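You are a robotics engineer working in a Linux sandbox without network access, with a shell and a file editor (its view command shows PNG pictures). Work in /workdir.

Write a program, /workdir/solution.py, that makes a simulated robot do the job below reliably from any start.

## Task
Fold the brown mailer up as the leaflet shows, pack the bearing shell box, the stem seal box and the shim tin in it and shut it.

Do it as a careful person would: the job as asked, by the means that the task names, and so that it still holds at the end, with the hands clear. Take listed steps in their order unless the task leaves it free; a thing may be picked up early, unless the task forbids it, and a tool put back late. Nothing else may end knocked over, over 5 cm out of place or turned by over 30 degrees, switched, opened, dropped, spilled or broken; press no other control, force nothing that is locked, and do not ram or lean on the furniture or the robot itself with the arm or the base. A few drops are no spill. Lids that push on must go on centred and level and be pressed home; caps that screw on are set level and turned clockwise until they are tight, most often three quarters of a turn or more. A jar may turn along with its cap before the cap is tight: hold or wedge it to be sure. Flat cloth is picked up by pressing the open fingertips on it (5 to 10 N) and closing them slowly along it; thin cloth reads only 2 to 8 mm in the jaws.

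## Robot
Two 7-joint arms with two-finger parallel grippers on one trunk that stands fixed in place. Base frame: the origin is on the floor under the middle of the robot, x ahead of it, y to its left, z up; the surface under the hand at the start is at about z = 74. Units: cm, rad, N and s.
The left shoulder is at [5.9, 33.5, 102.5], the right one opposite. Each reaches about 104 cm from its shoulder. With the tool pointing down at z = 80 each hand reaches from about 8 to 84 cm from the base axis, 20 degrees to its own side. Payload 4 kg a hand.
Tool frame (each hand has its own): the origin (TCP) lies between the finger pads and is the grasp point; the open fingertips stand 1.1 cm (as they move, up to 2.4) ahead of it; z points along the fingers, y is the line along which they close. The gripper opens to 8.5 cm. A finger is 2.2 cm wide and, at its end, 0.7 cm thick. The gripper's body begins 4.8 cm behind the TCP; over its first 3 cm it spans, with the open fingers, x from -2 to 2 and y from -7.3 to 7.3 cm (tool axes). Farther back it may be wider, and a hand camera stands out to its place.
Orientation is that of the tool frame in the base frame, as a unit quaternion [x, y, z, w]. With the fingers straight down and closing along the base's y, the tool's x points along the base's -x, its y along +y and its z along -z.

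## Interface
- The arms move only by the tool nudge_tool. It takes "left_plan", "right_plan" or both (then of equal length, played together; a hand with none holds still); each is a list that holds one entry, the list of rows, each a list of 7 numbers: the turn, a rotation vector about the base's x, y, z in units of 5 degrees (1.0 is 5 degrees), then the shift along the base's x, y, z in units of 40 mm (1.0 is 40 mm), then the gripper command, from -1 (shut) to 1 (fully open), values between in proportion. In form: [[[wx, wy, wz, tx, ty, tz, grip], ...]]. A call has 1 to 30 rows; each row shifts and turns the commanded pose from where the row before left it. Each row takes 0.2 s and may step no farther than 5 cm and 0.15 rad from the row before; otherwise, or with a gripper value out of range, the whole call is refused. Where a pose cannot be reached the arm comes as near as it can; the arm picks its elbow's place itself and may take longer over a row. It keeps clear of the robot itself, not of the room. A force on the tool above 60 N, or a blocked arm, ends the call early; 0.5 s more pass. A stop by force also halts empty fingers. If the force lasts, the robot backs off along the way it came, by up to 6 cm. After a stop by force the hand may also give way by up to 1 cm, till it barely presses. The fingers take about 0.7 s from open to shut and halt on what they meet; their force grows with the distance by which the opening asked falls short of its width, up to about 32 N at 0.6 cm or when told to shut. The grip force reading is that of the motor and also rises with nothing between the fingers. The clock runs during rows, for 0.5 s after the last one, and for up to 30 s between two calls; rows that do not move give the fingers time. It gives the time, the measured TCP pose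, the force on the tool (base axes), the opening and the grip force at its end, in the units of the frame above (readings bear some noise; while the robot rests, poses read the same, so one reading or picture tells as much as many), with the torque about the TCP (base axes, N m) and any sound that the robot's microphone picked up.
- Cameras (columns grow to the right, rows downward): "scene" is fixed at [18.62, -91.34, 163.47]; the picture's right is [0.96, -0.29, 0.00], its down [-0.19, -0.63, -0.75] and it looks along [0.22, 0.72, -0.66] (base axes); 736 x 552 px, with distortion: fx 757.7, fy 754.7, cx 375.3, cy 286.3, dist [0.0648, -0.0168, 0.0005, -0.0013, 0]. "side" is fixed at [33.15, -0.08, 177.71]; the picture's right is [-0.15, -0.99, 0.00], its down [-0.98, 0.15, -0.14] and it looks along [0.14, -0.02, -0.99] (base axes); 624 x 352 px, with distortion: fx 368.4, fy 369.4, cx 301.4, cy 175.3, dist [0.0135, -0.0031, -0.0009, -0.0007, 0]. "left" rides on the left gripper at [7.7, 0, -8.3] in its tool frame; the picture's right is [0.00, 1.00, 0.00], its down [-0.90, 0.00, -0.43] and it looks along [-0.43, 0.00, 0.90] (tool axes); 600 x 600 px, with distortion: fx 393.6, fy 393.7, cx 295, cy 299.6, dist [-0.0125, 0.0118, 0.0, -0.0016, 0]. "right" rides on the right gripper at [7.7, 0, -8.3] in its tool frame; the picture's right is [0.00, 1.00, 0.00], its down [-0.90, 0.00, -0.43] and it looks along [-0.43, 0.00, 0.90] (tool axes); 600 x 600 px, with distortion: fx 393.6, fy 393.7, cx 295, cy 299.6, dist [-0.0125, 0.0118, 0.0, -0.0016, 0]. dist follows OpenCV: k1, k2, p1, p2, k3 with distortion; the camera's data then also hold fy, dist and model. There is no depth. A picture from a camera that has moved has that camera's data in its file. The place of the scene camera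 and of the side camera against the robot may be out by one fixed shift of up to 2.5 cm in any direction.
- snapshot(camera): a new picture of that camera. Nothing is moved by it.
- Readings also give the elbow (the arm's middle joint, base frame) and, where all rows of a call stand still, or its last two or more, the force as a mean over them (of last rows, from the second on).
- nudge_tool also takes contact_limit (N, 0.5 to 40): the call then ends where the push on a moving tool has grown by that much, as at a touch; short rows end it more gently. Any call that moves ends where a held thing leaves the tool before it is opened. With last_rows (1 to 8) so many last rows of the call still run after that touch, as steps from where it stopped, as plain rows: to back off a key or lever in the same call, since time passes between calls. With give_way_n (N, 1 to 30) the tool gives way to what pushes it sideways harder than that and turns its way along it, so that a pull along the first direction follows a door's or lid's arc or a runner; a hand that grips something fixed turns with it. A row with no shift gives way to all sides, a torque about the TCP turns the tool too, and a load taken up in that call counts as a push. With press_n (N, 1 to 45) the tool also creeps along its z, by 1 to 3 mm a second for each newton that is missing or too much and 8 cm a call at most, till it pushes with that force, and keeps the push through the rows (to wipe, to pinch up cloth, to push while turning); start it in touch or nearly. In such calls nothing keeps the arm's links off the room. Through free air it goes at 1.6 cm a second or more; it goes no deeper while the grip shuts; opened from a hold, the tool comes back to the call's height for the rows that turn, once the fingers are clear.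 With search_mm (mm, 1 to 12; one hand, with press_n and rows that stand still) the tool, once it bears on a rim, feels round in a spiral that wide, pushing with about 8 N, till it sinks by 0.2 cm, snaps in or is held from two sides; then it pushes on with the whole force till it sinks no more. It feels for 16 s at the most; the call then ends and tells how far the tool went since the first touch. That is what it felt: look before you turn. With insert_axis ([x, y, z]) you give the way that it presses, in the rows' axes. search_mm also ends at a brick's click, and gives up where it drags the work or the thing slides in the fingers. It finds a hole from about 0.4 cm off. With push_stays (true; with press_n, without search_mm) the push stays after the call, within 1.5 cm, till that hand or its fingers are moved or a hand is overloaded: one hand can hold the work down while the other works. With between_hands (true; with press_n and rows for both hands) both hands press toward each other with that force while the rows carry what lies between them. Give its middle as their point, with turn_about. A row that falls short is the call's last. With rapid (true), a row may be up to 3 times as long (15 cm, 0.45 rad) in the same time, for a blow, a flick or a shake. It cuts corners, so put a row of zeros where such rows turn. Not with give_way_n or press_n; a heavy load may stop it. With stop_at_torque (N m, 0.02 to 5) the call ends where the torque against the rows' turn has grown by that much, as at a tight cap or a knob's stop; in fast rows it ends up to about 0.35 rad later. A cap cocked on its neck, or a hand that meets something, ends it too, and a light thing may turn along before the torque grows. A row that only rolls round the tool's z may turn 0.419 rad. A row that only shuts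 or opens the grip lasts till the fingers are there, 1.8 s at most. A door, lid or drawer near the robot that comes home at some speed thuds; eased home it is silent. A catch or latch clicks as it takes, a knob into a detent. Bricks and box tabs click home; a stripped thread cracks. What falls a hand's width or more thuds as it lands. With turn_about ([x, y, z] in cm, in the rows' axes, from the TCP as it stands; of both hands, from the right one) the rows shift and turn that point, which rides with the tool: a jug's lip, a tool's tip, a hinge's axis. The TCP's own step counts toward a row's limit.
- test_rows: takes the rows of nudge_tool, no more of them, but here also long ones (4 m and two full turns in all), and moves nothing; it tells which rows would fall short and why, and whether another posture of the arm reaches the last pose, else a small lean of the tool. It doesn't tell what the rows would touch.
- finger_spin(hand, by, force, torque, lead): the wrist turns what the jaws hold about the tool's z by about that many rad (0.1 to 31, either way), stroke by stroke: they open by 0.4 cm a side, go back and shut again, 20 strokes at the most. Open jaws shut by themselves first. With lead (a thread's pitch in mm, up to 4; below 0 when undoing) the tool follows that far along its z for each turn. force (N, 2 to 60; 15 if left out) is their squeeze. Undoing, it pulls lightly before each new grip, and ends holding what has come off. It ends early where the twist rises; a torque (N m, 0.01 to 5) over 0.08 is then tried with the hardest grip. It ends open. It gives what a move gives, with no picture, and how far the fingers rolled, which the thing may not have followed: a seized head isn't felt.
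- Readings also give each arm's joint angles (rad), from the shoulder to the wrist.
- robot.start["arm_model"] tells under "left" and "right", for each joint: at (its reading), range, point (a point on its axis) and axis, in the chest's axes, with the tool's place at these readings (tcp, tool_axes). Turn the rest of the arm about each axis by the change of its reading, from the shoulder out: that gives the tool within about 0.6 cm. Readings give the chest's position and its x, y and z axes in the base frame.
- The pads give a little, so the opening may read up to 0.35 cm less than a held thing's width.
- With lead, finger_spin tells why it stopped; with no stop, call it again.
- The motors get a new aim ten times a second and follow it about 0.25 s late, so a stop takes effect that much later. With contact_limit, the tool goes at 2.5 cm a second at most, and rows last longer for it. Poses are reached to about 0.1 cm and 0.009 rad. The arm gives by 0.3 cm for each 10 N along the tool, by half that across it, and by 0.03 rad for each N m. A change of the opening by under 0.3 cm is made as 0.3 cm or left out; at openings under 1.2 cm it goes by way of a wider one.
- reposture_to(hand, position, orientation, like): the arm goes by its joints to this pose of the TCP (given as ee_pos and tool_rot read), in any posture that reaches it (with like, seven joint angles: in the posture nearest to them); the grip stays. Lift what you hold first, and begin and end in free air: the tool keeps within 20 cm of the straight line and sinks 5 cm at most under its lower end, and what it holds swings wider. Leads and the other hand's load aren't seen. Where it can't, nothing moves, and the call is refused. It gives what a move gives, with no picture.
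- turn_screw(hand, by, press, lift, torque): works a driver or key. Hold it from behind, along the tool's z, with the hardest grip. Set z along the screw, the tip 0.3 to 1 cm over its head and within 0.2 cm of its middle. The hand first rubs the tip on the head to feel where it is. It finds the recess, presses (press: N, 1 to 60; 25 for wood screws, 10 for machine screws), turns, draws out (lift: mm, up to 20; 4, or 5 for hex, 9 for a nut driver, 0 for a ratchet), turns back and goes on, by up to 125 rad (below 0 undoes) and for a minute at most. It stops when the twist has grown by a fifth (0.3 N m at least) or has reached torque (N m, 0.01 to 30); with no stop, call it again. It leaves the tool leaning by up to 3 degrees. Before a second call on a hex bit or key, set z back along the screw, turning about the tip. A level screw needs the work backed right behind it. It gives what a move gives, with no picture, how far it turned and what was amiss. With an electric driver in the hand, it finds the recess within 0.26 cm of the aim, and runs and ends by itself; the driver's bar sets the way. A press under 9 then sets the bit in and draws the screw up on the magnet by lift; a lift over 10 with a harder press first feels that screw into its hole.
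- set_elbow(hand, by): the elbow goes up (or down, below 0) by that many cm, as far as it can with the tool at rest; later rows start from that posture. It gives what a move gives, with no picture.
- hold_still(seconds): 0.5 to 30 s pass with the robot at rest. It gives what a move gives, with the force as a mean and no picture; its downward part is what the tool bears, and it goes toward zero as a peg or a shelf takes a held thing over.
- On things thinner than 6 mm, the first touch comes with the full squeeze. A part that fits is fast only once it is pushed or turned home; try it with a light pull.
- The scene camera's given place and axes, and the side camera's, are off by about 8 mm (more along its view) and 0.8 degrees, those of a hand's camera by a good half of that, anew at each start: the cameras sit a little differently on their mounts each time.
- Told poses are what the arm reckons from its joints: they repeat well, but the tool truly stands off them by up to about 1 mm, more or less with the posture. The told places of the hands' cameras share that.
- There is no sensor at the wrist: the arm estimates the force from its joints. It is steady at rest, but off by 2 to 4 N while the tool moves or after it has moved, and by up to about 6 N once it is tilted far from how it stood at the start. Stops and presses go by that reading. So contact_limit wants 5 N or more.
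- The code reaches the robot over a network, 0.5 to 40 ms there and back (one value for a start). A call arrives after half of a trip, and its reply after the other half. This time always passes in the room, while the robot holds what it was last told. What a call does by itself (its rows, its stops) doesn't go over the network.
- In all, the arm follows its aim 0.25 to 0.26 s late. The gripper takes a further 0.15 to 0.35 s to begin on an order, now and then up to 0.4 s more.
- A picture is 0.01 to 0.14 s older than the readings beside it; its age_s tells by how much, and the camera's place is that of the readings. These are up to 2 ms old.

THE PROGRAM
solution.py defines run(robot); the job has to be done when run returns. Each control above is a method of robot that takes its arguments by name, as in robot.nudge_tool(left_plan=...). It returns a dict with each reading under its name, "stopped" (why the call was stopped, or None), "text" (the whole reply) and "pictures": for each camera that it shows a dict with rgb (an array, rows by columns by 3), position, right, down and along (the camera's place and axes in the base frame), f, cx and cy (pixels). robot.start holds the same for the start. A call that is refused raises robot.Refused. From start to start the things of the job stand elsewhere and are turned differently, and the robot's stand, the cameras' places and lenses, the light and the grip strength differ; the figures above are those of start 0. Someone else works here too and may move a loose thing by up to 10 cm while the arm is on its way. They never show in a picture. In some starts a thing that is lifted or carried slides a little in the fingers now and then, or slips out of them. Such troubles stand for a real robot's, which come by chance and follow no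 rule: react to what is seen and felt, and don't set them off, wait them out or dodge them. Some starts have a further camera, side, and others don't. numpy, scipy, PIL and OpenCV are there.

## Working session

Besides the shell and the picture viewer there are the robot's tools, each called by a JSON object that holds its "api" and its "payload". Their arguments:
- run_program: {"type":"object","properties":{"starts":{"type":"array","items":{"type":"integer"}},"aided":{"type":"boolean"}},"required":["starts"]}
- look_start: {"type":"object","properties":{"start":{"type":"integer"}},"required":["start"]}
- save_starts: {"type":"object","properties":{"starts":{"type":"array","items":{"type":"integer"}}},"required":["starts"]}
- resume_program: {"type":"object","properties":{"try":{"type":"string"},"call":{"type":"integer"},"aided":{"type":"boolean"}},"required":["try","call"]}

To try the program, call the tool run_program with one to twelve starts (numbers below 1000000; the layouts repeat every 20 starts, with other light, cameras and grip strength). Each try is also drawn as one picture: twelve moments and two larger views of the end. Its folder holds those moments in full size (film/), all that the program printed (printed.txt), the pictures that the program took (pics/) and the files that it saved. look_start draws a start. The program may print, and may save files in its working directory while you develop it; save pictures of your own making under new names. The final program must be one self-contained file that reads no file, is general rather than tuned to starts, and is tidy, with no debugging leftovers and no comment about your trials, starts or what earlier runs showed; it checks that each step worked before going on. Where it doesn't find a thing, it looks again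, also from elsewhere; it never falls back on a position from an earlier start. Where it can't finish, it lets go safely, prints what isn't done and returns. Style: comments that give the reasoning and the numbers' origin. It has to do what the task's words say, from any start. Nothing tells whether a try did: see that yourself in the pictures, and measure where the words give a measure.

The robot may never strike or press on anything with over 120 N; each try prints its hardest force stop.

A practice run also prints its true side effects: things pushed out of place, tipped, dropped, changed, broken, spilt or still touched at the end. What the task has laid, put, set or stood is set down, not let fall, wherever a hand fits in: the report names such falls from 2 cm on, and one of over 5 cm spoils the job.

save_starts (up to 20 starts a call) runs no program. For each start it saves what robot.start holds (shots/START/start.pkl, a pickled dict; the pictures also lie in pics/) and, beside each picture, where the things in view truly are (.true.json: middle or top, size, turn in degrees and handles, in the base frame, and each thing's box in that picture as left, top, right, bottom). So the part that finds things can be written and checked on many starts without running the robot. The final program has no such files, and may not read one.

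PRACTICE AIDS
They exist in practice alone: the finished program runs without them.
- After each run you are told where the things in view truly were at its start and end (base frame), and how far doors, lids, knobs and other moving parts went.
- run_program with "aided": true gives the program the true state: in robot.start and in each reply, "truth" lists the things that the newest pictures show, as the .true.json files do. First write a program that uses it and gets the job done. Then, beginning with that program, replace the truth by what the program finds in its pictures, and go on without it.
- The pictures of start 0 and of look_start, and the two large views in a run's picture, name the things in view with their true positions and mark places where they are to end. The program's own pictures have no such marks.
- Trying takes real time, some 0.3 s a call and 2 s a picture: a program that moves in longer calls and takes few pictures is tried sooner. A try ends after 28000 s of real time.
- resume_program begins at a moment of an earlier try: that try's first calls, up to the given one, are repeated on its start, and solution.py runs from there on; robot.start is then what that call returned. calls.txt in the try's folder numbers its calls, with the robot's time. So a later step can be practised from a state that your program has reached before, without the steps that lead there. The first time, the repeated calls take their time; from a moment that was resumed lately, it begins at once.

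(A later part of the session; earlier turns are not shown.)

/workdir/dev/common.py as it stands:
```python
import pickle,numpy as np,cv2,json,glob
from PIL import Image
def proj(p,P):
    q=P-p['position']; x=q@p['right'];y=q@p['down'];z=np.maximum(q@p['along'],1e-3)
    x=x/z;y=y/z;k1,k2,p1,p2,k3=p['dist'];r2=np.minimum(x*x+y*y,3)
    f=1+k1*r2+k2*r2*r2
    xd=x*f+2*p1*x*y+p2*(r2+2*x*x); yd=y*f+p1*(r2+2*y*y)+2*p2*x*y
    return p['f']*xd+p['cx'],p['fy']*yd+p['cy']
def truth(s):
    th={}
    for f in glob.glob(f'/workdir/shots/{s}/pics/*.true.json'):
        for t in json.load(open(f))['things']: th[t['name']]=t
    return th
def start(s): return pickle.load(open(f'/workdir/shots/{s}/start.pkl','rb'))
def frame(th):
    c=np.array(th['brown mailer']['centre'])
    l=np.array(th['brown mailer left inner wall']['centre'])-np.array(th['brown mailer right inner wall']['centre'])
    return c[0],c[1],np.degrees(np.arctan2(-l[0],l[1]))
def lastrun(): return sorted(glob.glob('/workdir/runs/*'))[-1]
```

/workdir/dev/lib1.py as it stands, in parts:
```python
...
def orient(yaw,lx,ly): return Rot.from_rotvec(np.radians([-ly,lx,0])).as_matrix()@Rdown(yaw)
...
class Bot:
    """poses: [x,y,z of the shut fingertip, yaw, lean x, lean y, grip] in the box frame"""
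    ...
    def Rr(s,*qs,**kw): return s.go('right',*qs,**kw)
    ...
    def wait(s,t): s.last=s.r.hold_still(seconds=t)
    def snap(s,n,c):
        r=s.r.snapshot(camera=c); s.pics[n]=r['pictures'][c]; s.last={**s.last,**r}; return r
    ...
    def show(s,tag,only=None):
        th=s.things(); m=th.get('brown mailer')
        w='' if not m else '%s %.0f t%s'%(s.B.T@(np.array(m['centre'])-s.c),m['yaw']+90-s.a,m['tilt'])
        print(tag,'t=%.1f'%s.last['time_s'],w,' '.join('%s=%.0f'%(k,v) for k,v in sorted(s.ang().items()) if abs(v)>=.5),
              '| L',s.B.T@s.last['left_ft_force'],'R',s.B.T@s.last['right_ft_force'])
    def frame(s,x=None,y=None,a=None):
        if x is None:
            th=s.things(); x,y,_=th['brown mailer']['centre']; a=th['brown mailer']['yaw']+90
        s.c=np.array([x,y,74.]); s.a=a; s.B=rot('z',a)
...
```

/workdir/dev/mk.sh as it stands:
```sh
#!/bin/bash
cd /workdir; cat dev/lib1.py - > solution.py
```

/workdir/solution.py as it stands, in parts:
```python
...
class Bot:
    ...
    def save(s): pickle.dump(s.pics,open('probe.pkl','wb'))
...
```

View /workdir/start0/pics/000_scene.png

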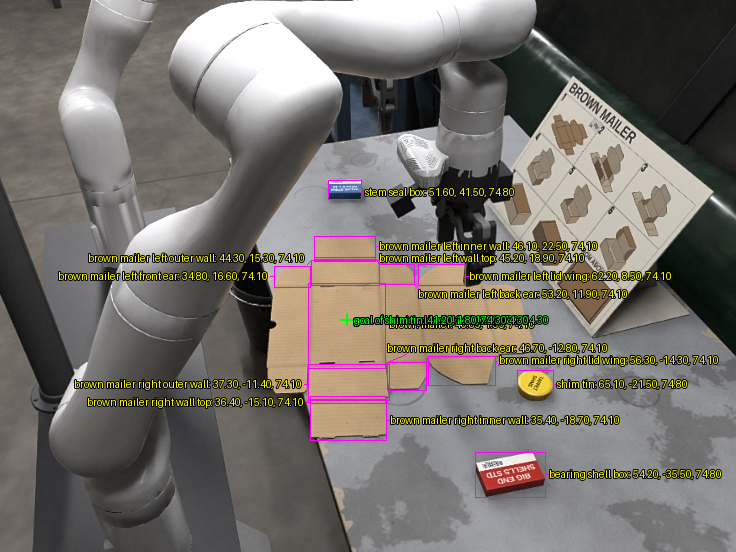

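```bash
cd /workdir; cat dev/top.py; cat dev/ortho.py; ls pics | head -30; ls runs/014_start1 runs/014_start1/pics; cat solution.py | tail -40; cat shots/0/pics/000_side.true.json | head -c 3500
```

```text
from common import *
S=4;outs=[]
for s in range(20):
    d=start(s);x,y,a=frame(truth(s));print(s,x,y,round(a,2),end='; ')
    r=np.radians(a);ex=np.array([np.cos(r),np.sin(r),0]);ey=np.array([-np.sin(r),np.cos(r),0])
    X,Y=np.meshgrid(np.arange(55,-30,-1/S),np.arange(48,-48,-1/S),indexing='ij')
    P=np.array([x,y,74.1])+X[...,None]*ex+Y[...,None]*ey
    p=d['pictures']['side'];u,v=proj(p,P)
    o=cv2.remap(p['rgb'],u.astype('f4'),v.astype('f4'),cv2.INTER_CUBIC)
    cv2.putText(o,str(s),(5,25),0,.8,(255,255,0),2);outs.append(o)
Image.fromarray(np.vstack([np.hstack(outs[i:i+5]) for i in range(0,20,5)])).save('/workdir/dev/a.png')
import pickle,numpy as np,cv2,json,glob
from PIL import Image
d=pickle.load(open('runs/002_start0/probe.pkl','rb'))
im=Image.fromarray(d['f']['rgb']).rotate(180).crop((80,90,600,430)).resize((1560,1020),Image.LANCZOS); im.save('dev/a.png')
def proj(p,P):
    q=P-p['position']; x=q@p['right'];y=q@p['down'];z=q@p['along']
    x=x/z;y=y/z;k1,k2,p1,p2,k3=p['dist'];r2=x*x+y*y
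    f=1+k1*r2+k2*r2*r2
    xd=x*f+2*p1*x*y+p2*(r2+2*x*x); yd=y*f+p1*(r2+2*y*y)+2*p2*x*y
    return p['f']*xd+p['cx'],p['fy']*yd+p['cy']
c=np.array([40.8,1.9,74.3]); a=np.radians(-14.6)
ex=np.array([np.cos(a),np.sin(a),0]);ey=np.array([-np.sin(a),np.cos(a),0])
S=30
X,Y=np.meshgrid(np.arange(34,-16,-1/S),np.arange(27,-27,-1/S),indexing='ij')
P=c+X[...,None]*ex+Y[...,None]*ey
u,v=proj(d['b'],P)
o=cv2.remap(d['b']['rgb'],u.astype('f4'),v.astype('f4'),cv2.INTER_CUBIC)
for x in range(-15,34,5):
    cv2.line(o,(0,(34-x)*S),(o.shape[1],(34-x)*S),(0,0,255),1);cv2.putText(o,str(x),(0,(34-x)*S),0,.6,(0,0,255),2)
for y in range(-25,27,5):
    cv2.line(o,((27-y)*S,0),((27-y)*S,o.shape[0]),(0,0,255),1);cv2.putText(o,str(y),((27-y)*S,20),0,.6,(0,0,255),2)
Image.fromarray(o).save('dev/b.png')
# truth in local frame, averaged on starts
acc={}
for s in range(20):
    th={}
    for f in glob.glob(f'shots/{s}/pics/*.true.json'):
        for t in json.load(open(f))['things']: th[t['name']]=t
    m=th['brown mailer']; c=np.array(m['centre'])
    l=np.array(th['brown mailer left inner wall']['centre'])-np.array(th['brown mailer right inner wall']['centre'])
    ey=l/np.linalg.norm(l); ex=np.cross(ey,[0,0,1])
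    R=np.array([ex,ey,[0,0,1]])
    for n,t in th.items():
        if 'moves' in t:
            acc.setdefault(n,[]).append(np.r_[R@(t['centre']-c),R@(t['pivot']-c),R@t['axis'],R@(t.get('handles',[c])[0]-c),t['shut_open']])
        if n=='mailer leaflet': print(s,t,R@(t['centre']-c))
np.set_printoptions(precision=2,suppress=True,linewidth=200)
for n in sorted(acc): print(n.ljust(32),len(acc[n]),np.mean(acc[n],0))
runs/014_start1:
calls.txt
film
film.png
pics
printed.txt
probe.pkl
solution.py

runs/014_start1/pics:
039_scene.json
039_scene.png
040_side.json
040_side.png
060_side.json
060_side.png
061_scene.json
061_scene.png
    def wait(s,t): s.last=s.r.hold_still(seconds=t)
    def snap(s,n,c):
        r=s.r.snapshot(camera=c); s.pics[n]=r['pictures'][c]; s.last={**s.last,**r}; return r
    def things(s,r=None):
        t=(r or s.last).get('truth') or []
        if isinstance(t,dict): t=t['things']
        return {x['name']:x for x in t}
    def ang(s): return {SHORT[k[13:]]:v['now'] for k,v in s.things().items() if 'now' in v}
    def show(s,tag,only=None):
        th=s.things(); m=th.get('brown mailer')
        w='' if not m else '%s %.0f t%s'%(s.B.T@(np.array(m['centre'])-s.c),m['yaw']+90-s.a,m['tilt'])
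        print(tag,'t=%.1f'%s.last['time_s'],w,' '.join('%s=%.0f'%(k,v) for k,v in sorted(s.ang().items()) if abs(v)>=.5),
              '| L',s.B.T@s.last['left_ft_force'],'R',s.B.T@s.last['right_ft_force'])
    def frame(s,x=None,y=None,a=None):
        if x is None:
            th=s.things(); x,y,_=th['brown mailer']['centre']; a=th['brown mailer']['yaw']+90
        s.c=np.array([x,y,74.]); s.a=a; s.B=rot('z',a)
    def where(s,n):
        t=s.things().get('brown mailer '+n if n else 'brown mailer')
        return None if t is None else s.B.T@(np.array(t['centre'])-s.c)
    def save(s): pickle.dump(s.pics,open('probe.pkl','wb'))
def run(robot):
    b=Bot(robot); b.frame(56.4,-7.8,5.0)
    b.path({'left':[[8,3,12],[-6.8,4,14,270,0,0,0]],'right':[[-12,-8,12],[0,-28,22,0,0,0,1]]})
    b.snap('s1','side')
    b.L([-6.8,4,3.3,270,-7,0,-.2]); b.L([None]*6+[-1],[],[],[]); b.show('pinched'); print(b.last['left_finger_gap'],b.last['left_finger_force'])
    b.L([-6.15,4,3.3,270,0,0]); b.show('upright')
    for z in (2,5,9,14):
        b.L([-6.15,4,3.3+z]); b.wait(1); b.show('z%d'%z); print('    ',b.where(''),b.where('back wall'),b.where('right lid wing'),b.where('right inner wall'))
    b.snap('s2','scene')
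    for ln in (-10,-20):
        b.L([-6.15,4,12,270,ln,0]); b.wait(1); b.show('lean%d'%ln); print('    ',b.where(''),b.where('back wall'),b.where('right lid wing'),b.where('right inner wall'))
    b.snap('s3','scene')
    b.L([-6.15,4,6,270,0,0],[-6.15,4,3.3]); b.show('down')
    b.L([None]*6+[0],[],[],[],[-6.8,4,12]); b.show('free')
    # drag
    b.L([1,0,12,180,0,0,1],[1,0,-.6]); b.hold('left',10)
    b.L([-3,0],press_n=10,step=.5); b.show('dragged -4'); print(b.pose('left',1))
    b.L([None,None,None,172],press_n=10,turn=1); b.show('turned -8'); print(b.pose('left',1))
    b.save()
{"time_s": 0.0, "things": [{"name": "brown mailer", "centre": [40.8, 1.9, 74.1], "size": [20.6, 12.3, 0.3], "yaw": -105.0, "tilt": 0, "foot_top_z": [74.0, 74.3], "box": [249, 177, 325, 228]}, {"name": "bearing shell box", "centre": [54.2, -35.5, 74.8], "size": [8.5, 4.6, 1.7], "yaw": 176.0, "tilt": 0, "foot_top_z": [74.0, 75.7]}, {"name": "brown mailer inside", "top": [41.2, 1.8, 74.3], "size": [16.2, 9.6], "yaw": -105.0}, {"name": "stem seal box", "centre": [51.6, 41.5, 74.8], "size": [7.0, 5.0, 1.7], "yaw": 164.0, "tilt": 0, "foot_top_z": [74.0, 75.7], "box": [132, 173, 155, 199]}, {"name": "shim tin", "centre": [65.1, -21.5, 74.8], "size": [5.3, 5.3, 1.6], "yaw": -136.0, "tilt": 0, "foot_top_z": [74.0, 75.6], "box": [345, 99, 363, 118]}, {"name": "brown mailer left wall top", "centre": [45.2, 18.9, 74.1], "moves": "turns", "axis": [0.97, -0.25, 0.0], "pivot": [45.1, 18.6, 74.1], "now": 0.0, "shut_open": [90.0, 0.0], "box": [222, 176, 230, 217]}, {"name": "brown mailer left back ear", "centre": [53.2, 11.9, 74.1], "handles": [[53.3, 14.1, 74.1]], "moves": "turns", "axis": [0.97, -0.25, 0.0], "pivot": [52.7, 9.2, 74.1], "now": 0.0, "shut_open": [90.0, 0.0], "box": [236, 155, 258, 177]},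 {"name": "brown mailer left inner wall", "centre": [46.1, 22.5, 74.1], "handles": [[46.8, 25.1, 74.1]], "moves": "turns", "axis": [0.97, -0.25, 0.0], "pivot": [45.3, 19.2, 74.1], "now": 0.0, "shut_open": [90.0, 0.0], "box": [199, 174, 227, 217]}, {"name": "brown mailer left outer wall", "centre": [44.3, 15.3, 74.1], "moves": "turns", "axis": [0.97, -0.25, 0.0], "pivot": [43.4, 11.9, 74.1], "now": 0.0, "shut_open": [90.0, 0.0], "box": [224, 174, 254, 221]}, {"name": "brown mailer right back ear", "centre": [46.7, -12.8, 74.1], "handles": [[45.8, -14.8, 74.1]], "moves": "turns", "axis": [-0.97, 0.25, 0.0], "pivot": [47.6, -10.2, 74.1], "now": 0.0, "shut_open": [90.0, 0.0], "box": [324, 162, 346, 185]}, {"name": "brown mailer right lid wing", "centre": [56.3, -14.3, 74.1], "handles": [[56.8, -17.1, 74.1]], "moves": "turns", "axis": [-0.97, 0.25, 0.0], "pivot": [56.7, -11.7, 74.1], "now": 0.0, "shut_open": [90.0, 0.0], "box": [324, 123, 347, 160]}, {"name": "brown mailer left lid wing", "centre": [62.2, 8.5, 74.1], "handles": [[64.1, 10.7, 74.1]], "moves": "turns", "axis": [0.97, -0.25, 0.0], "pivot": [61.4, 6.1, 74.1], "now": 0.0, "shut_open": [90.0, 0.0], "box": [242, 117, 265, 153]}, {"name": "brown mailer right inner wall", "centre": [35.4, -18.7, 74.1], "handles": [[34.8, -21.3, 74.1]], "moves": "turns", "axis": [-0.97, 0.25, 0.0], "pivot": [36.3, -15.4, 74.1], "now": 0.0, "shut_open": [90.0, 0.0], "box": [348, 188, 375, 231]}, {"name": "brown mailer right wall top", "centre": [36.4, -15.1, 74.1], "moves": "turns", "axis": [-0.97, 0.25, 0.0], "pivot": [36.5, -14.8, 74.1], "now": 0.0, "shut_open": [90.0, 0.0], "box": [347, 188, 352, 230]}, {"name": "brown mailer left front ear", "centre": [34.8, 16.6, 74.1], "handles": [[35.8, 18.7, 74.1]], "moves": "turns", "axis": [0.97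, -0.25, 0.0], "pivot": [33.9, 14.0, 74.1], "now": -0.0, "shut_open": [90.0, 0.0], "box": [227, 220, 250, 245]}, {"name": "brown mailer right outer wall", "centre": [37.3, -11.4, 74.1], "moves": "turns", "axis": [-0.97, 0.25, 0.0], "pivot": [38.2, -8.1, 74.1], "now": 0.0, "shut_open": [90.0, 0.0], "box": [322, 184, 350, 231]}]}
```

View /workdir/dev/scenes0.png

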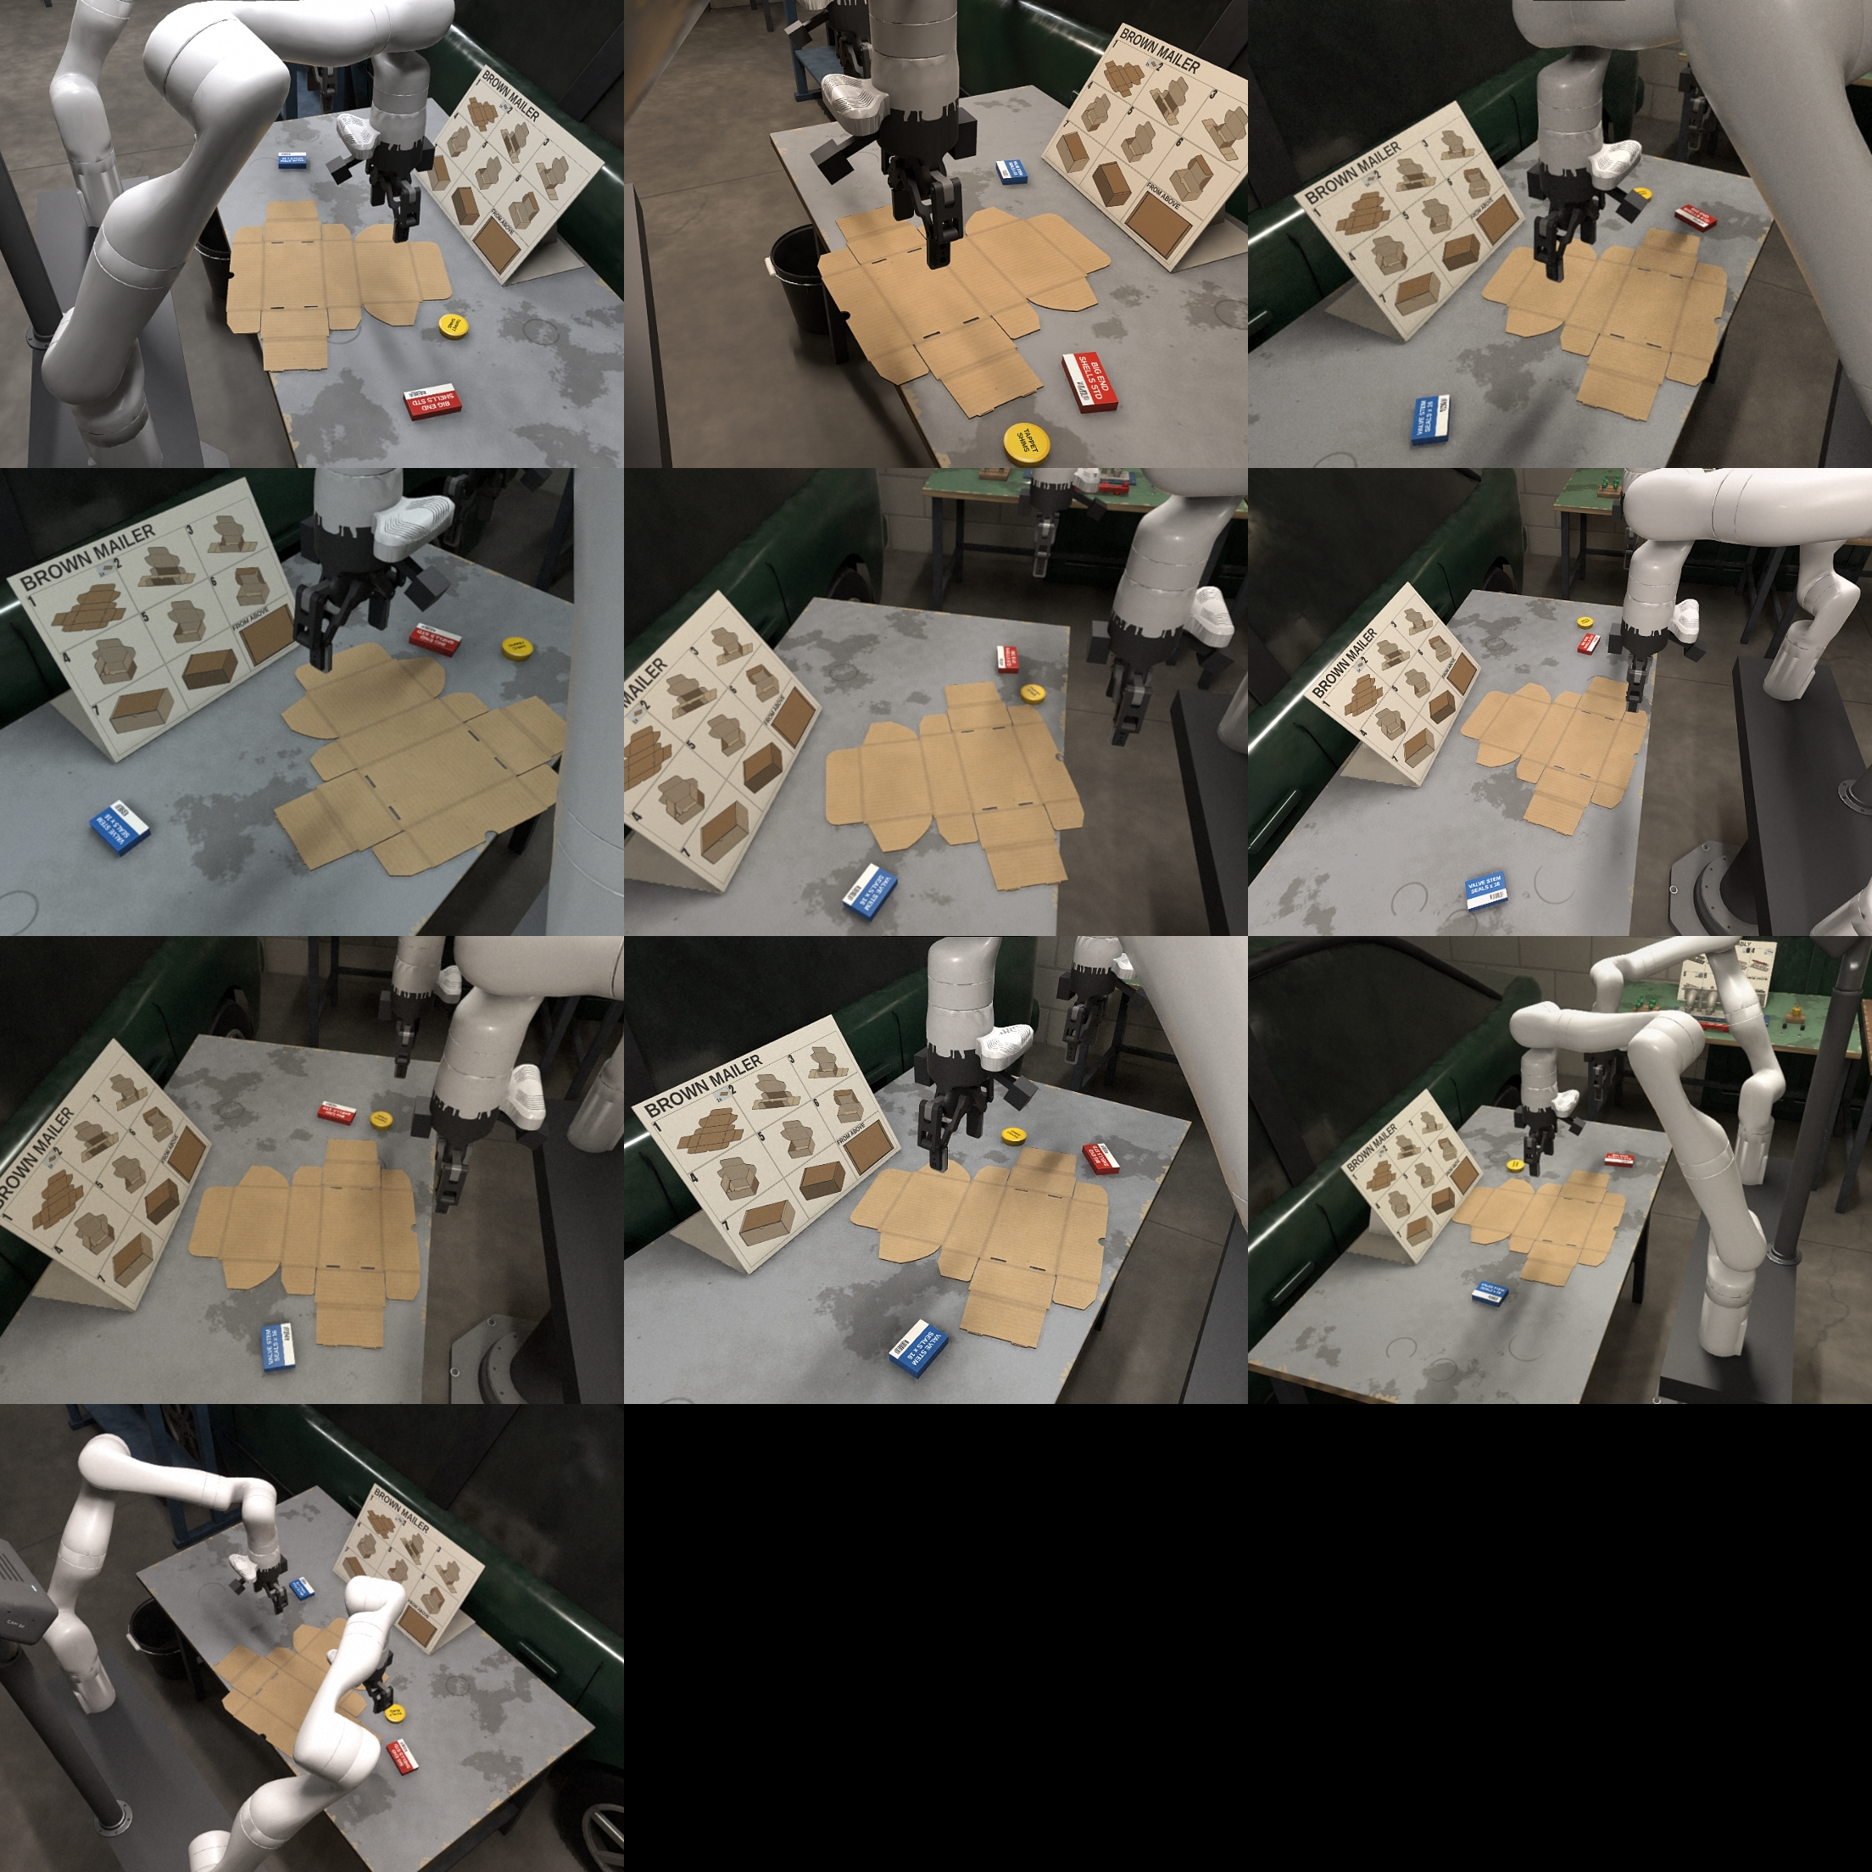

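```bash
cd /workdir; python3 -c "
import pickle
from PIL import Image
d=pickle.load(open('runs/002_start0/probe.pkl','rb'))
im=Image.fromarray(d['f']['rgb']).rotate(180).crop((80,90,600,430)).resize((1560,1020),Image.LANCZOS); im.save('dev/a.png')"; cat runs/012_start1/solution.py | sed -n '/^def run/,$p'; cat runs/014_start1/solution.py | sed -n '/^def run/,$p'; cat runs/014_start1/printed.txt | tail -30
```

```text
def run(robot):
    b=Bot(robot); b.frame(55.2,-7.3,2.96)
    b.path({'left':[[3,14,22,90,0,0,1],[3,14,22,180,0,0,1]],'right':[[-10,-12,22,0,0,0,-1]]})
    b.snap('s0','side')
    b.L([4,3,-.6,180,0,0]); b.hold('left',25)
    ln=np.radians(32); s=2.0
    def tip(th):
        t=np.radians(th); r=6.92 if t<np.pi/2-ln else 6.92-s
        p=np.array([-6.15-r*np.cos(t)-.15*np.sin(t),.15+r*np.sin(t)-.15*np.cos(t)])
        if t<np.pi/2-ln: p-=s*np.array([-np.sin(ln),np.cos(ln)])
        return [p[0]-1.1*np.cos(ln),-2,p[1]-1.1*np.sin(ln)]
    q=tip(0)
    b.Rr([-17,-2,6,0,-32,0],[q[0]-2,-2,q[2]-.5],[q[0],-2,q[2]-.5])
    b.snap('s1','side'); b.show('0')
    cur=0
    for top in (15,30,60,90,110,130):
        b.Rr(*[tip(a) for a in np.arange(cur+7.5,top+1,7.5)],tip(top),step=1); b.show('at %d'%top)
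        lo=max(top-60,-7.5)
        b.Rr(*[tip(a) for a in np.arange(top-7.5,lo-1,-7.5)],step=1); b.show('   off'); cur=lo
        b.wait(4); print(b.ang()['F'])
    b.wait(20); b.show('   ')
    b.snap('s2','side');b.snap('s3','scene')
    b.save()
def run(robot):
    b=Bot(robot); b.frame(55.6,-7.5,3.8)
    def tip(th,ln=32,r=5.0):
        t=np.radians(th); n=np.array([-np.sin(t),0,-np.cos(t)]); R=orient(0,-ln,0)
        p=np.array([-6.15-r*np.cos(t),-2,.15+r*np.sin(t)])+n*(.15+1.1*abs(n@R[:,0])+.75*abs(n@R[:,1]))
        return [*p,0,-ln,0]
    b.snap('s1','side')
    b.L([5,3,2],[8,3,2,180,10,0],[8,3,-.4]); b.hold('left',25)
    for top in (130,140,150,160,170):
        b.Rr(*[tip(a) for a in range(70,top+1,10)],step=1,contact_limit=25); b.show('%d'%top)
        b.Rr(*[tip(a) for a in range(top-10,69,-10)],tip(60),step=1); b.show('   off')
    b.wait(20); b.show('later')
    b.snap('s2','side');b.snap('s3','scene')
    b.save()
hold [  7.78   3.22  -0.93 179.77   9.41   0.01   1.  ] [-9.5, 7.4, 26.9]
130 t=93.2 [ 0.29 -0.12  0.6 ] 0 t4 B=4 F=128 lo=1 | L [-7.76  6.93 25.7 ] R [-3.75  0.85 -0.3 ]
   off t=96.7 [ 0.29 -0.12  0.2 ] 0 t0 B=0 F=66 lo=1 | L [-7.66  6.82 26.  ] R [-0.25 -0.69 -0.7 ]
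140 t=100.5 [ 0.39 -0.23  0.4 ] 0 t3 B=3 F=137 lfe=-2 lo=0 rfe=-2 | L [-5.54  5.58 24.8 ] R [-6.45 -0.57  2.1 ]
   off t=103.6 [ 0.39 -0.23  0.2 ] 0 t0 F=72 lfe=-1 lo=0 rfe=-1 | L [-5.73  5.79 25.5 ] R [0.25 2.19 0.3 ]
150 t=107.8 [ 0.49 -0.23  0.1 ] 0 t0 F=141 lfe=-6 rfe=-6 | L [-2.73  4.09 25.5 ] R [-11.58  -2.34   8.1 ]
   off t=111.2 [ 0.49 -0.23  0.2 ] 0 t0 F=76 lfe=-1 rfe=-1 | L [-3.13  4.22 25.9 ] R [ 0.59 -0.24  0.  ]
160 t=115.6 [ 0.78 -0.35  0.1 ] 1 t0 F=142 lfe=-8 rfe=-8 | L [ 0.76  3.86 23.7 ] R [-13.17  -2.13  15.1 ]
   off t=119.1 [ 0.78 -0.35  0.2 ] 1 t0 F=79 lfe=-1 rfe=-1 | L [-0.43  4.04 24.4 ] R [ 1.56 -0.6  -1.1 ]
  note: stopped in row 16 (right hand): the force on the tool changed by as much as was asked; the commanded pose now lies on the row's line, as far along as the tool got
170 t=123.9 [ 0.78 -0.35  0.1 ] 1 t0 F=140 lfe=-8 rfe=-8 | L [ 0.48  4.28 25.7 ] R [-4.19  1.78  3.4 ]
   off t=127.9 [ 0.78 -0.35  0.2 ] 1 t0 F=81 lfe=-1 rfe=-1 | L [ 0.58  4.17 25.6 ] R [ 0.18 -0.31 -1.1 ]
later t=148.4 [ 0.78 -0.35  0.2 ] 1 t0 F=81 lfe=-1 rfe=-1 | L [ 0.48  4.28 25.3 ] R [ 0.39 -0.13 -1.1 ]
```

View /workdir/dev/a.png

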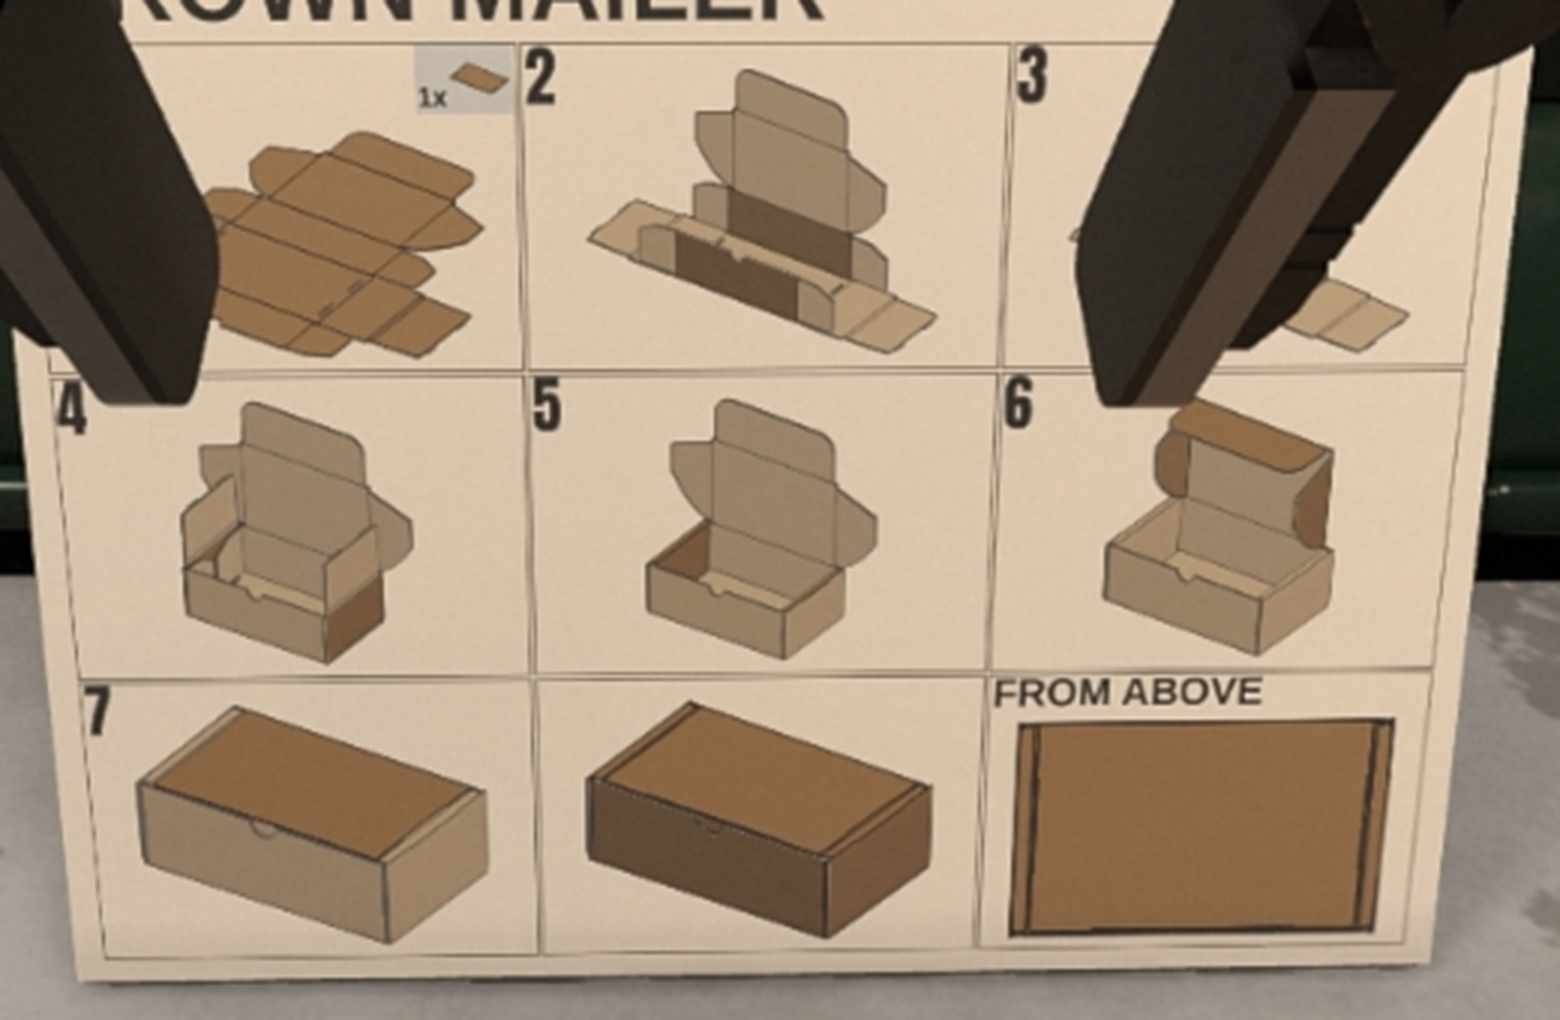

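```bash
cd /workdir; dev/mk.sh <<'E'
def run(robot):
    b=Bot(robot); b.frame(56.4,-7.8,5.0)
    def tip(th,ln=32,r=5.0):
        t=np.radians(th); n=np.array([-np.sin(t),0,-np.cos(t)]); R=orient(0,-ln,0)
        p=np.array([-6.15-r*np.cos(t),-2,.15+r*np.sin(t)])+n*(.15+1.1*abs(n@R[:,0])+.75*abs(n@R[:,1]))
        return [*p,0,-ln,0]
    b.snap('s1','side'); b.show('start')
    for hold in (5,15,30,60):
        b.Rr(*[tip(a) for a in range(70,151,10)],step=1); b.show('at')
        for k in range(int(np.ceil(hold/30))): b.wait(min(hold,30))
        b.show('held %d'%hold)
        b.Rr(*[tip(a) for a in range(140,69,-10)],tip(60),step=1); b.show('   off')
        b.wait(10); b.show('   10s')
    b.wait(30); b.show('later')
    b.save()
E
```

```text
(no output)
```

{"api": "resume_program", "payload": {"try": "014_start1", "call": 43, "aided": true}}

```text
start 1: the program ran to its end; ended at 361 s after 19 calls; force stops 0; side effects: mailer back is still touched; picture: runs/016_start1/film.png
truly, at the start (base frame, cm): brown mailer middle [55.2, -7.3, 74.1], turned -87.0 degrees; bearing shell box middle [67.4, -33.8, 74.8], turned -107.0 degrees; brown mailer inside top [55.6, -7.3, 74.3], turned -87.0 degrees; stem seal box middle [85.7, 18.1, 74.8], turned -107.0 degrees; shim tin middle [55.0, -38.8, 74.8], turned -100.0 degrees; brown mailer left wall top middle [54.3, 10.3, 74.1], turned to 0.0 degrees (shut 90.0, open 0.0); brown mailer left inner wall middle [54.1, 14.0, 74.1], turned to 0.0 degrees (shut 90.0, open 0.0); brown mailer left outer wall middle [54.5, 6.5, 74.1], turned to 0.0 degrees (shut 90.0, open 0.0); brown mailer right front ear middle [46.4, -20.5, 74.1], turned to -0.0 degrees (shut 90.0, open 0.0); brown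 mailer left front ear middle [45.1, 4.9, 74.1], turned to -0.0 degrees (shut 90.0, open 0.0); brown mailer left back ear middle [64.0, 5.9, 74.1], turned to 0.0 degrees (shut 90.0, open 0.0); brown mailer right inner wall middle [56.3, -28.6, 74.1], turned to 0.0 degrees (shut 90.0, open 0.0); brown mailer right wall top middle [56.1, -24.9, 74.1], turned to 0.0 degrees (shut 90.0, open 0.0); brown mailer right outer wall middle [55.9, -21.1, 74.1], turned to 0.0 degrees (shut 90.0, open 0.0); brown mailer front wall middle [45.6, -7.8, 74.1], turned to 0.0 degrees (shut 90.0, open 0.0); brown mailer back wall middle [64.8, -6.8, 74.1], turned to -0.0 degrees (shut 90.0, open 0.0)
truly, at the end (base frame, cm): brown mailer middle [56.6, -7.9, 74.2], turned -85.0 degrees; bearing shell box middle [67.4, -33.8, 74.8], turned -107.0 degrees; brown mailer inside top [57.0, -7.9, 74.3], turned -85.0 degrees; stem seal box middle [85.7, 18.1, 74.8], turned -107.0 degrees; shim tin middle [55.0, -38.8, 74.8], turned -100.0 degrees; brown mailer back wall middle [66.2, -7.0, 74.1], turned to 0.0 degrees (shut 90.0, open 0.0); brown mailer front wall middle [50.3, -8.5, 77.6], turned to 87.0 degrees (shut 90.0, open 0.0); brown mailer left back ear middle [64.9, 5.7, 74.2], turned to 0.3 degrees (shut 90.0, open 0.0); brown mailer lid middle [75.6, -6.1, 74.2], turned to 0.0 degrees (shut 90.0, open 0.0); brown mailer right front ear middle [51.1, -21.2, 77.5], turned to -9.7 degrees (shut 90.0, open 0.0); brown mailer left outer wall middle [55.3, 5.8, 74.2], turned to 0.2 degrees (shut 90.0, open 0.0); brown mailer left lid wing middle [74.5, 5.6, 74.2], turned to 0.2 degrees (shut 90.0, open 0.0); brown mailer left front ear middle [48.7, 4.1, 77.4], turned to -9.7 degrees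 (shut 90.0, open 0.0); brown mailer left wall top middle [55.0, 9.6, 74.2], turned to 0.0 degrees (shut 90.0, open 0.0); brown mailer right back ear middle [67.3, -19.7, 74.2], turned to 0.5 degrees (shut 90.0, open 0.0); brown mailer right outer wall middle [58.0, -21.7, 74.2], turned to 0.0 degrees (shut 90.0, open 0.0)
truly, parts that move: brown mailer left wall top turns from 90 (shut) to 0 (open) degrees: 0 at the start, 0 to 0.1 on the way, 0 at the end; brown mailer left inner wall turns from 90 (shut) to 0 (open) degrees: 0 at the start, 0 to 0 on the way, 0 at the end; brown mailer left outer wall turns from 90 (shut) to 0 (open) degrees: 0 at the start, 0 to 0.2 on the way, 0.2 at the end; brown mailer right front ear turns from 90 (shut) to 0 (open) degrees: -0 at the start, -22 to -0 on the way, -9.7 at the end; brown mailer left front ear turns from 90 (shut) to 0 (open) degrees: -0 at the start, -22 to -0 on the way, -9.7 at the end; brown mailer left back ear turns from 90 (shut) to 0 (open) degrees: 0 at the start, 0 to 0.3 on the way, 0.3 at the end; brown mailer right inner wall turns from 90 (shut) to 0 (open) degrees: 0 at the start, 0 to 0 on the way, 0 at the end; brown mailer right wall top turns from 90 (shut) to 0 (open) degrees: 0 at the start, 0 to 0 on the way, 0 at the end
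start t=148.5 [0.  0.  0.2] 0 t0 F=81 lfe=-1 rfe=-1 | L [ 0.76  4.15 25.5 ] R [ 0.39 -0.13 -1.2 ]
at t=152.2 [ 0.2  -0.02  0.1 ] 0 t0 F=141 lfe=-6 rbe=1 rfe=-6 | L [ 2.06  4.04 24.4 ] R [-15.07  -3.6    9.2 ]
held 5 t=157.7 [ 0.2  -0.02  0.1 ] 0 t0 F=146 lfe=-21 rbe=1 rfe=-21 | L [ 1.87  4.15 24.8 ] R [-8.69 -1.75  2.9 ]
   off t=161.1 [ 0.2  -0.02  0.2 ] 0 t0 F=86 lfe=-7 rbe=1 rfe=-7 | L [ 1.47  4.19 25.1 ] R [0.54 1.56 0.  ]
   10s t=171.6 [ 0.2  -0.02  0.2 ] 0 t0 F=86 lfe=-7 rbe=1 rfe=-7 | L [ 1.57  4.18 25.2 ] R [ 0.54  1.56 -0.1 ]
at t=174.9 [ 0.2  -0.02  0.1 ] 0 t0 F=143 lfe=-11 rbe=1 rfe=-11 | L [ 1.96  4.04 24.6 ] R [-12.25  -1.24   6.8 ]
held 15 t=190.5 [ 0.2  -0.02  0.1 ] 0 t0 F=146 lfe=-22 rbe=1 rfe=-22 | L [ 2.07  4.14 24.8 ] R [-8.07 -0.4   2.6 ]
   off t=193.8 [ 0.19 -0.12  0.2 ] 0 t0 F=87 lfe=-10 rbe=1 rfe=-10 | L [ 1.66  4.07 25.1 ] R [1.45 0.48 0.2 ]
   10s t=204.4 [ 0.19 -0.12  0.2 ] 0 t0 F=87 lfe=-10 rbe=1 rfe=-10 | L [ 1.57  4.18 24.8 ] R [1.45 0.48 0.3 ]
at t=207.7 [ 0.19 -0.12  0.1 ] 0 t0 F=144 lfe=-13 rbe=1 rfe=-13 | L [ 2.17  4.13 24.6 ] R [-9.16 -0.3   6.6 ]
held 30 t=238.3 [ 0.19 -0.12  0.1 ] 0 t0 F=146 lfe=-22 rbe=1 rfe=-22 | L [ 2.05  3.94 24.6 ] R [-6.2   0.24  3.8 ]
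   off t=241.6 [ 0.19 -0.12  0.2 ] 0 t0 F=87 lfe=-10 rbe=1 rfe=-10 | L [ 1.95  3.94 24.7 ] R [0.71 0.04 0.1 ]
   10s t=252.2 [ 0.19 -0.12  0.2 ] 0 t0 F=87 lfe=-10 rbe=1 rfe=-10 | L [ 1.57  4.18 24.8 ] R [ 0.62  0.15 -0.5 ]
at t=255.5 [ 0.19 -0.12  0.1 ] 0 t0 F=144 lfe=-14 rbe=1 rfe=-14 | L [ 2.14  3.83 24.2 ] R [-9.8  -1.85  7.3 ]
held 60 t=316.6 [ 0.29 -0.13  0.1 ] 0 t0 F=146 lfe=-22 rbe=0 rfe=-22 | L [ 1.75  3.96 24.3 ] R [-6.34 -1.35  4.1 ]
   off t=319.9 [ 0.29 -0.13  0.2 ] 0 t0 F=87 lfe=-10 rbe=0 rfe=-10 | L [ 1.37  4.2  24.7 ] R [ 0.33  0.37 -0.9 ]
   10s t=330.5 [ 0.29 -0.13  0.2 ] 0 t0 F=87 lfe=-10 rbe=0 rfe=-10 | L [ 1.65  3.97 24.7 ] R [ 0.42  0.26 -1.  ]
later t=361.0 [ 0.19 -0.12  0.2 ] 0 t0 F=87 lfe=-10 rbe=0 rfe=-10 | L [ 1.16  4.11 24.7 ] R [ 0.24  0.48 -1.1 ]
```

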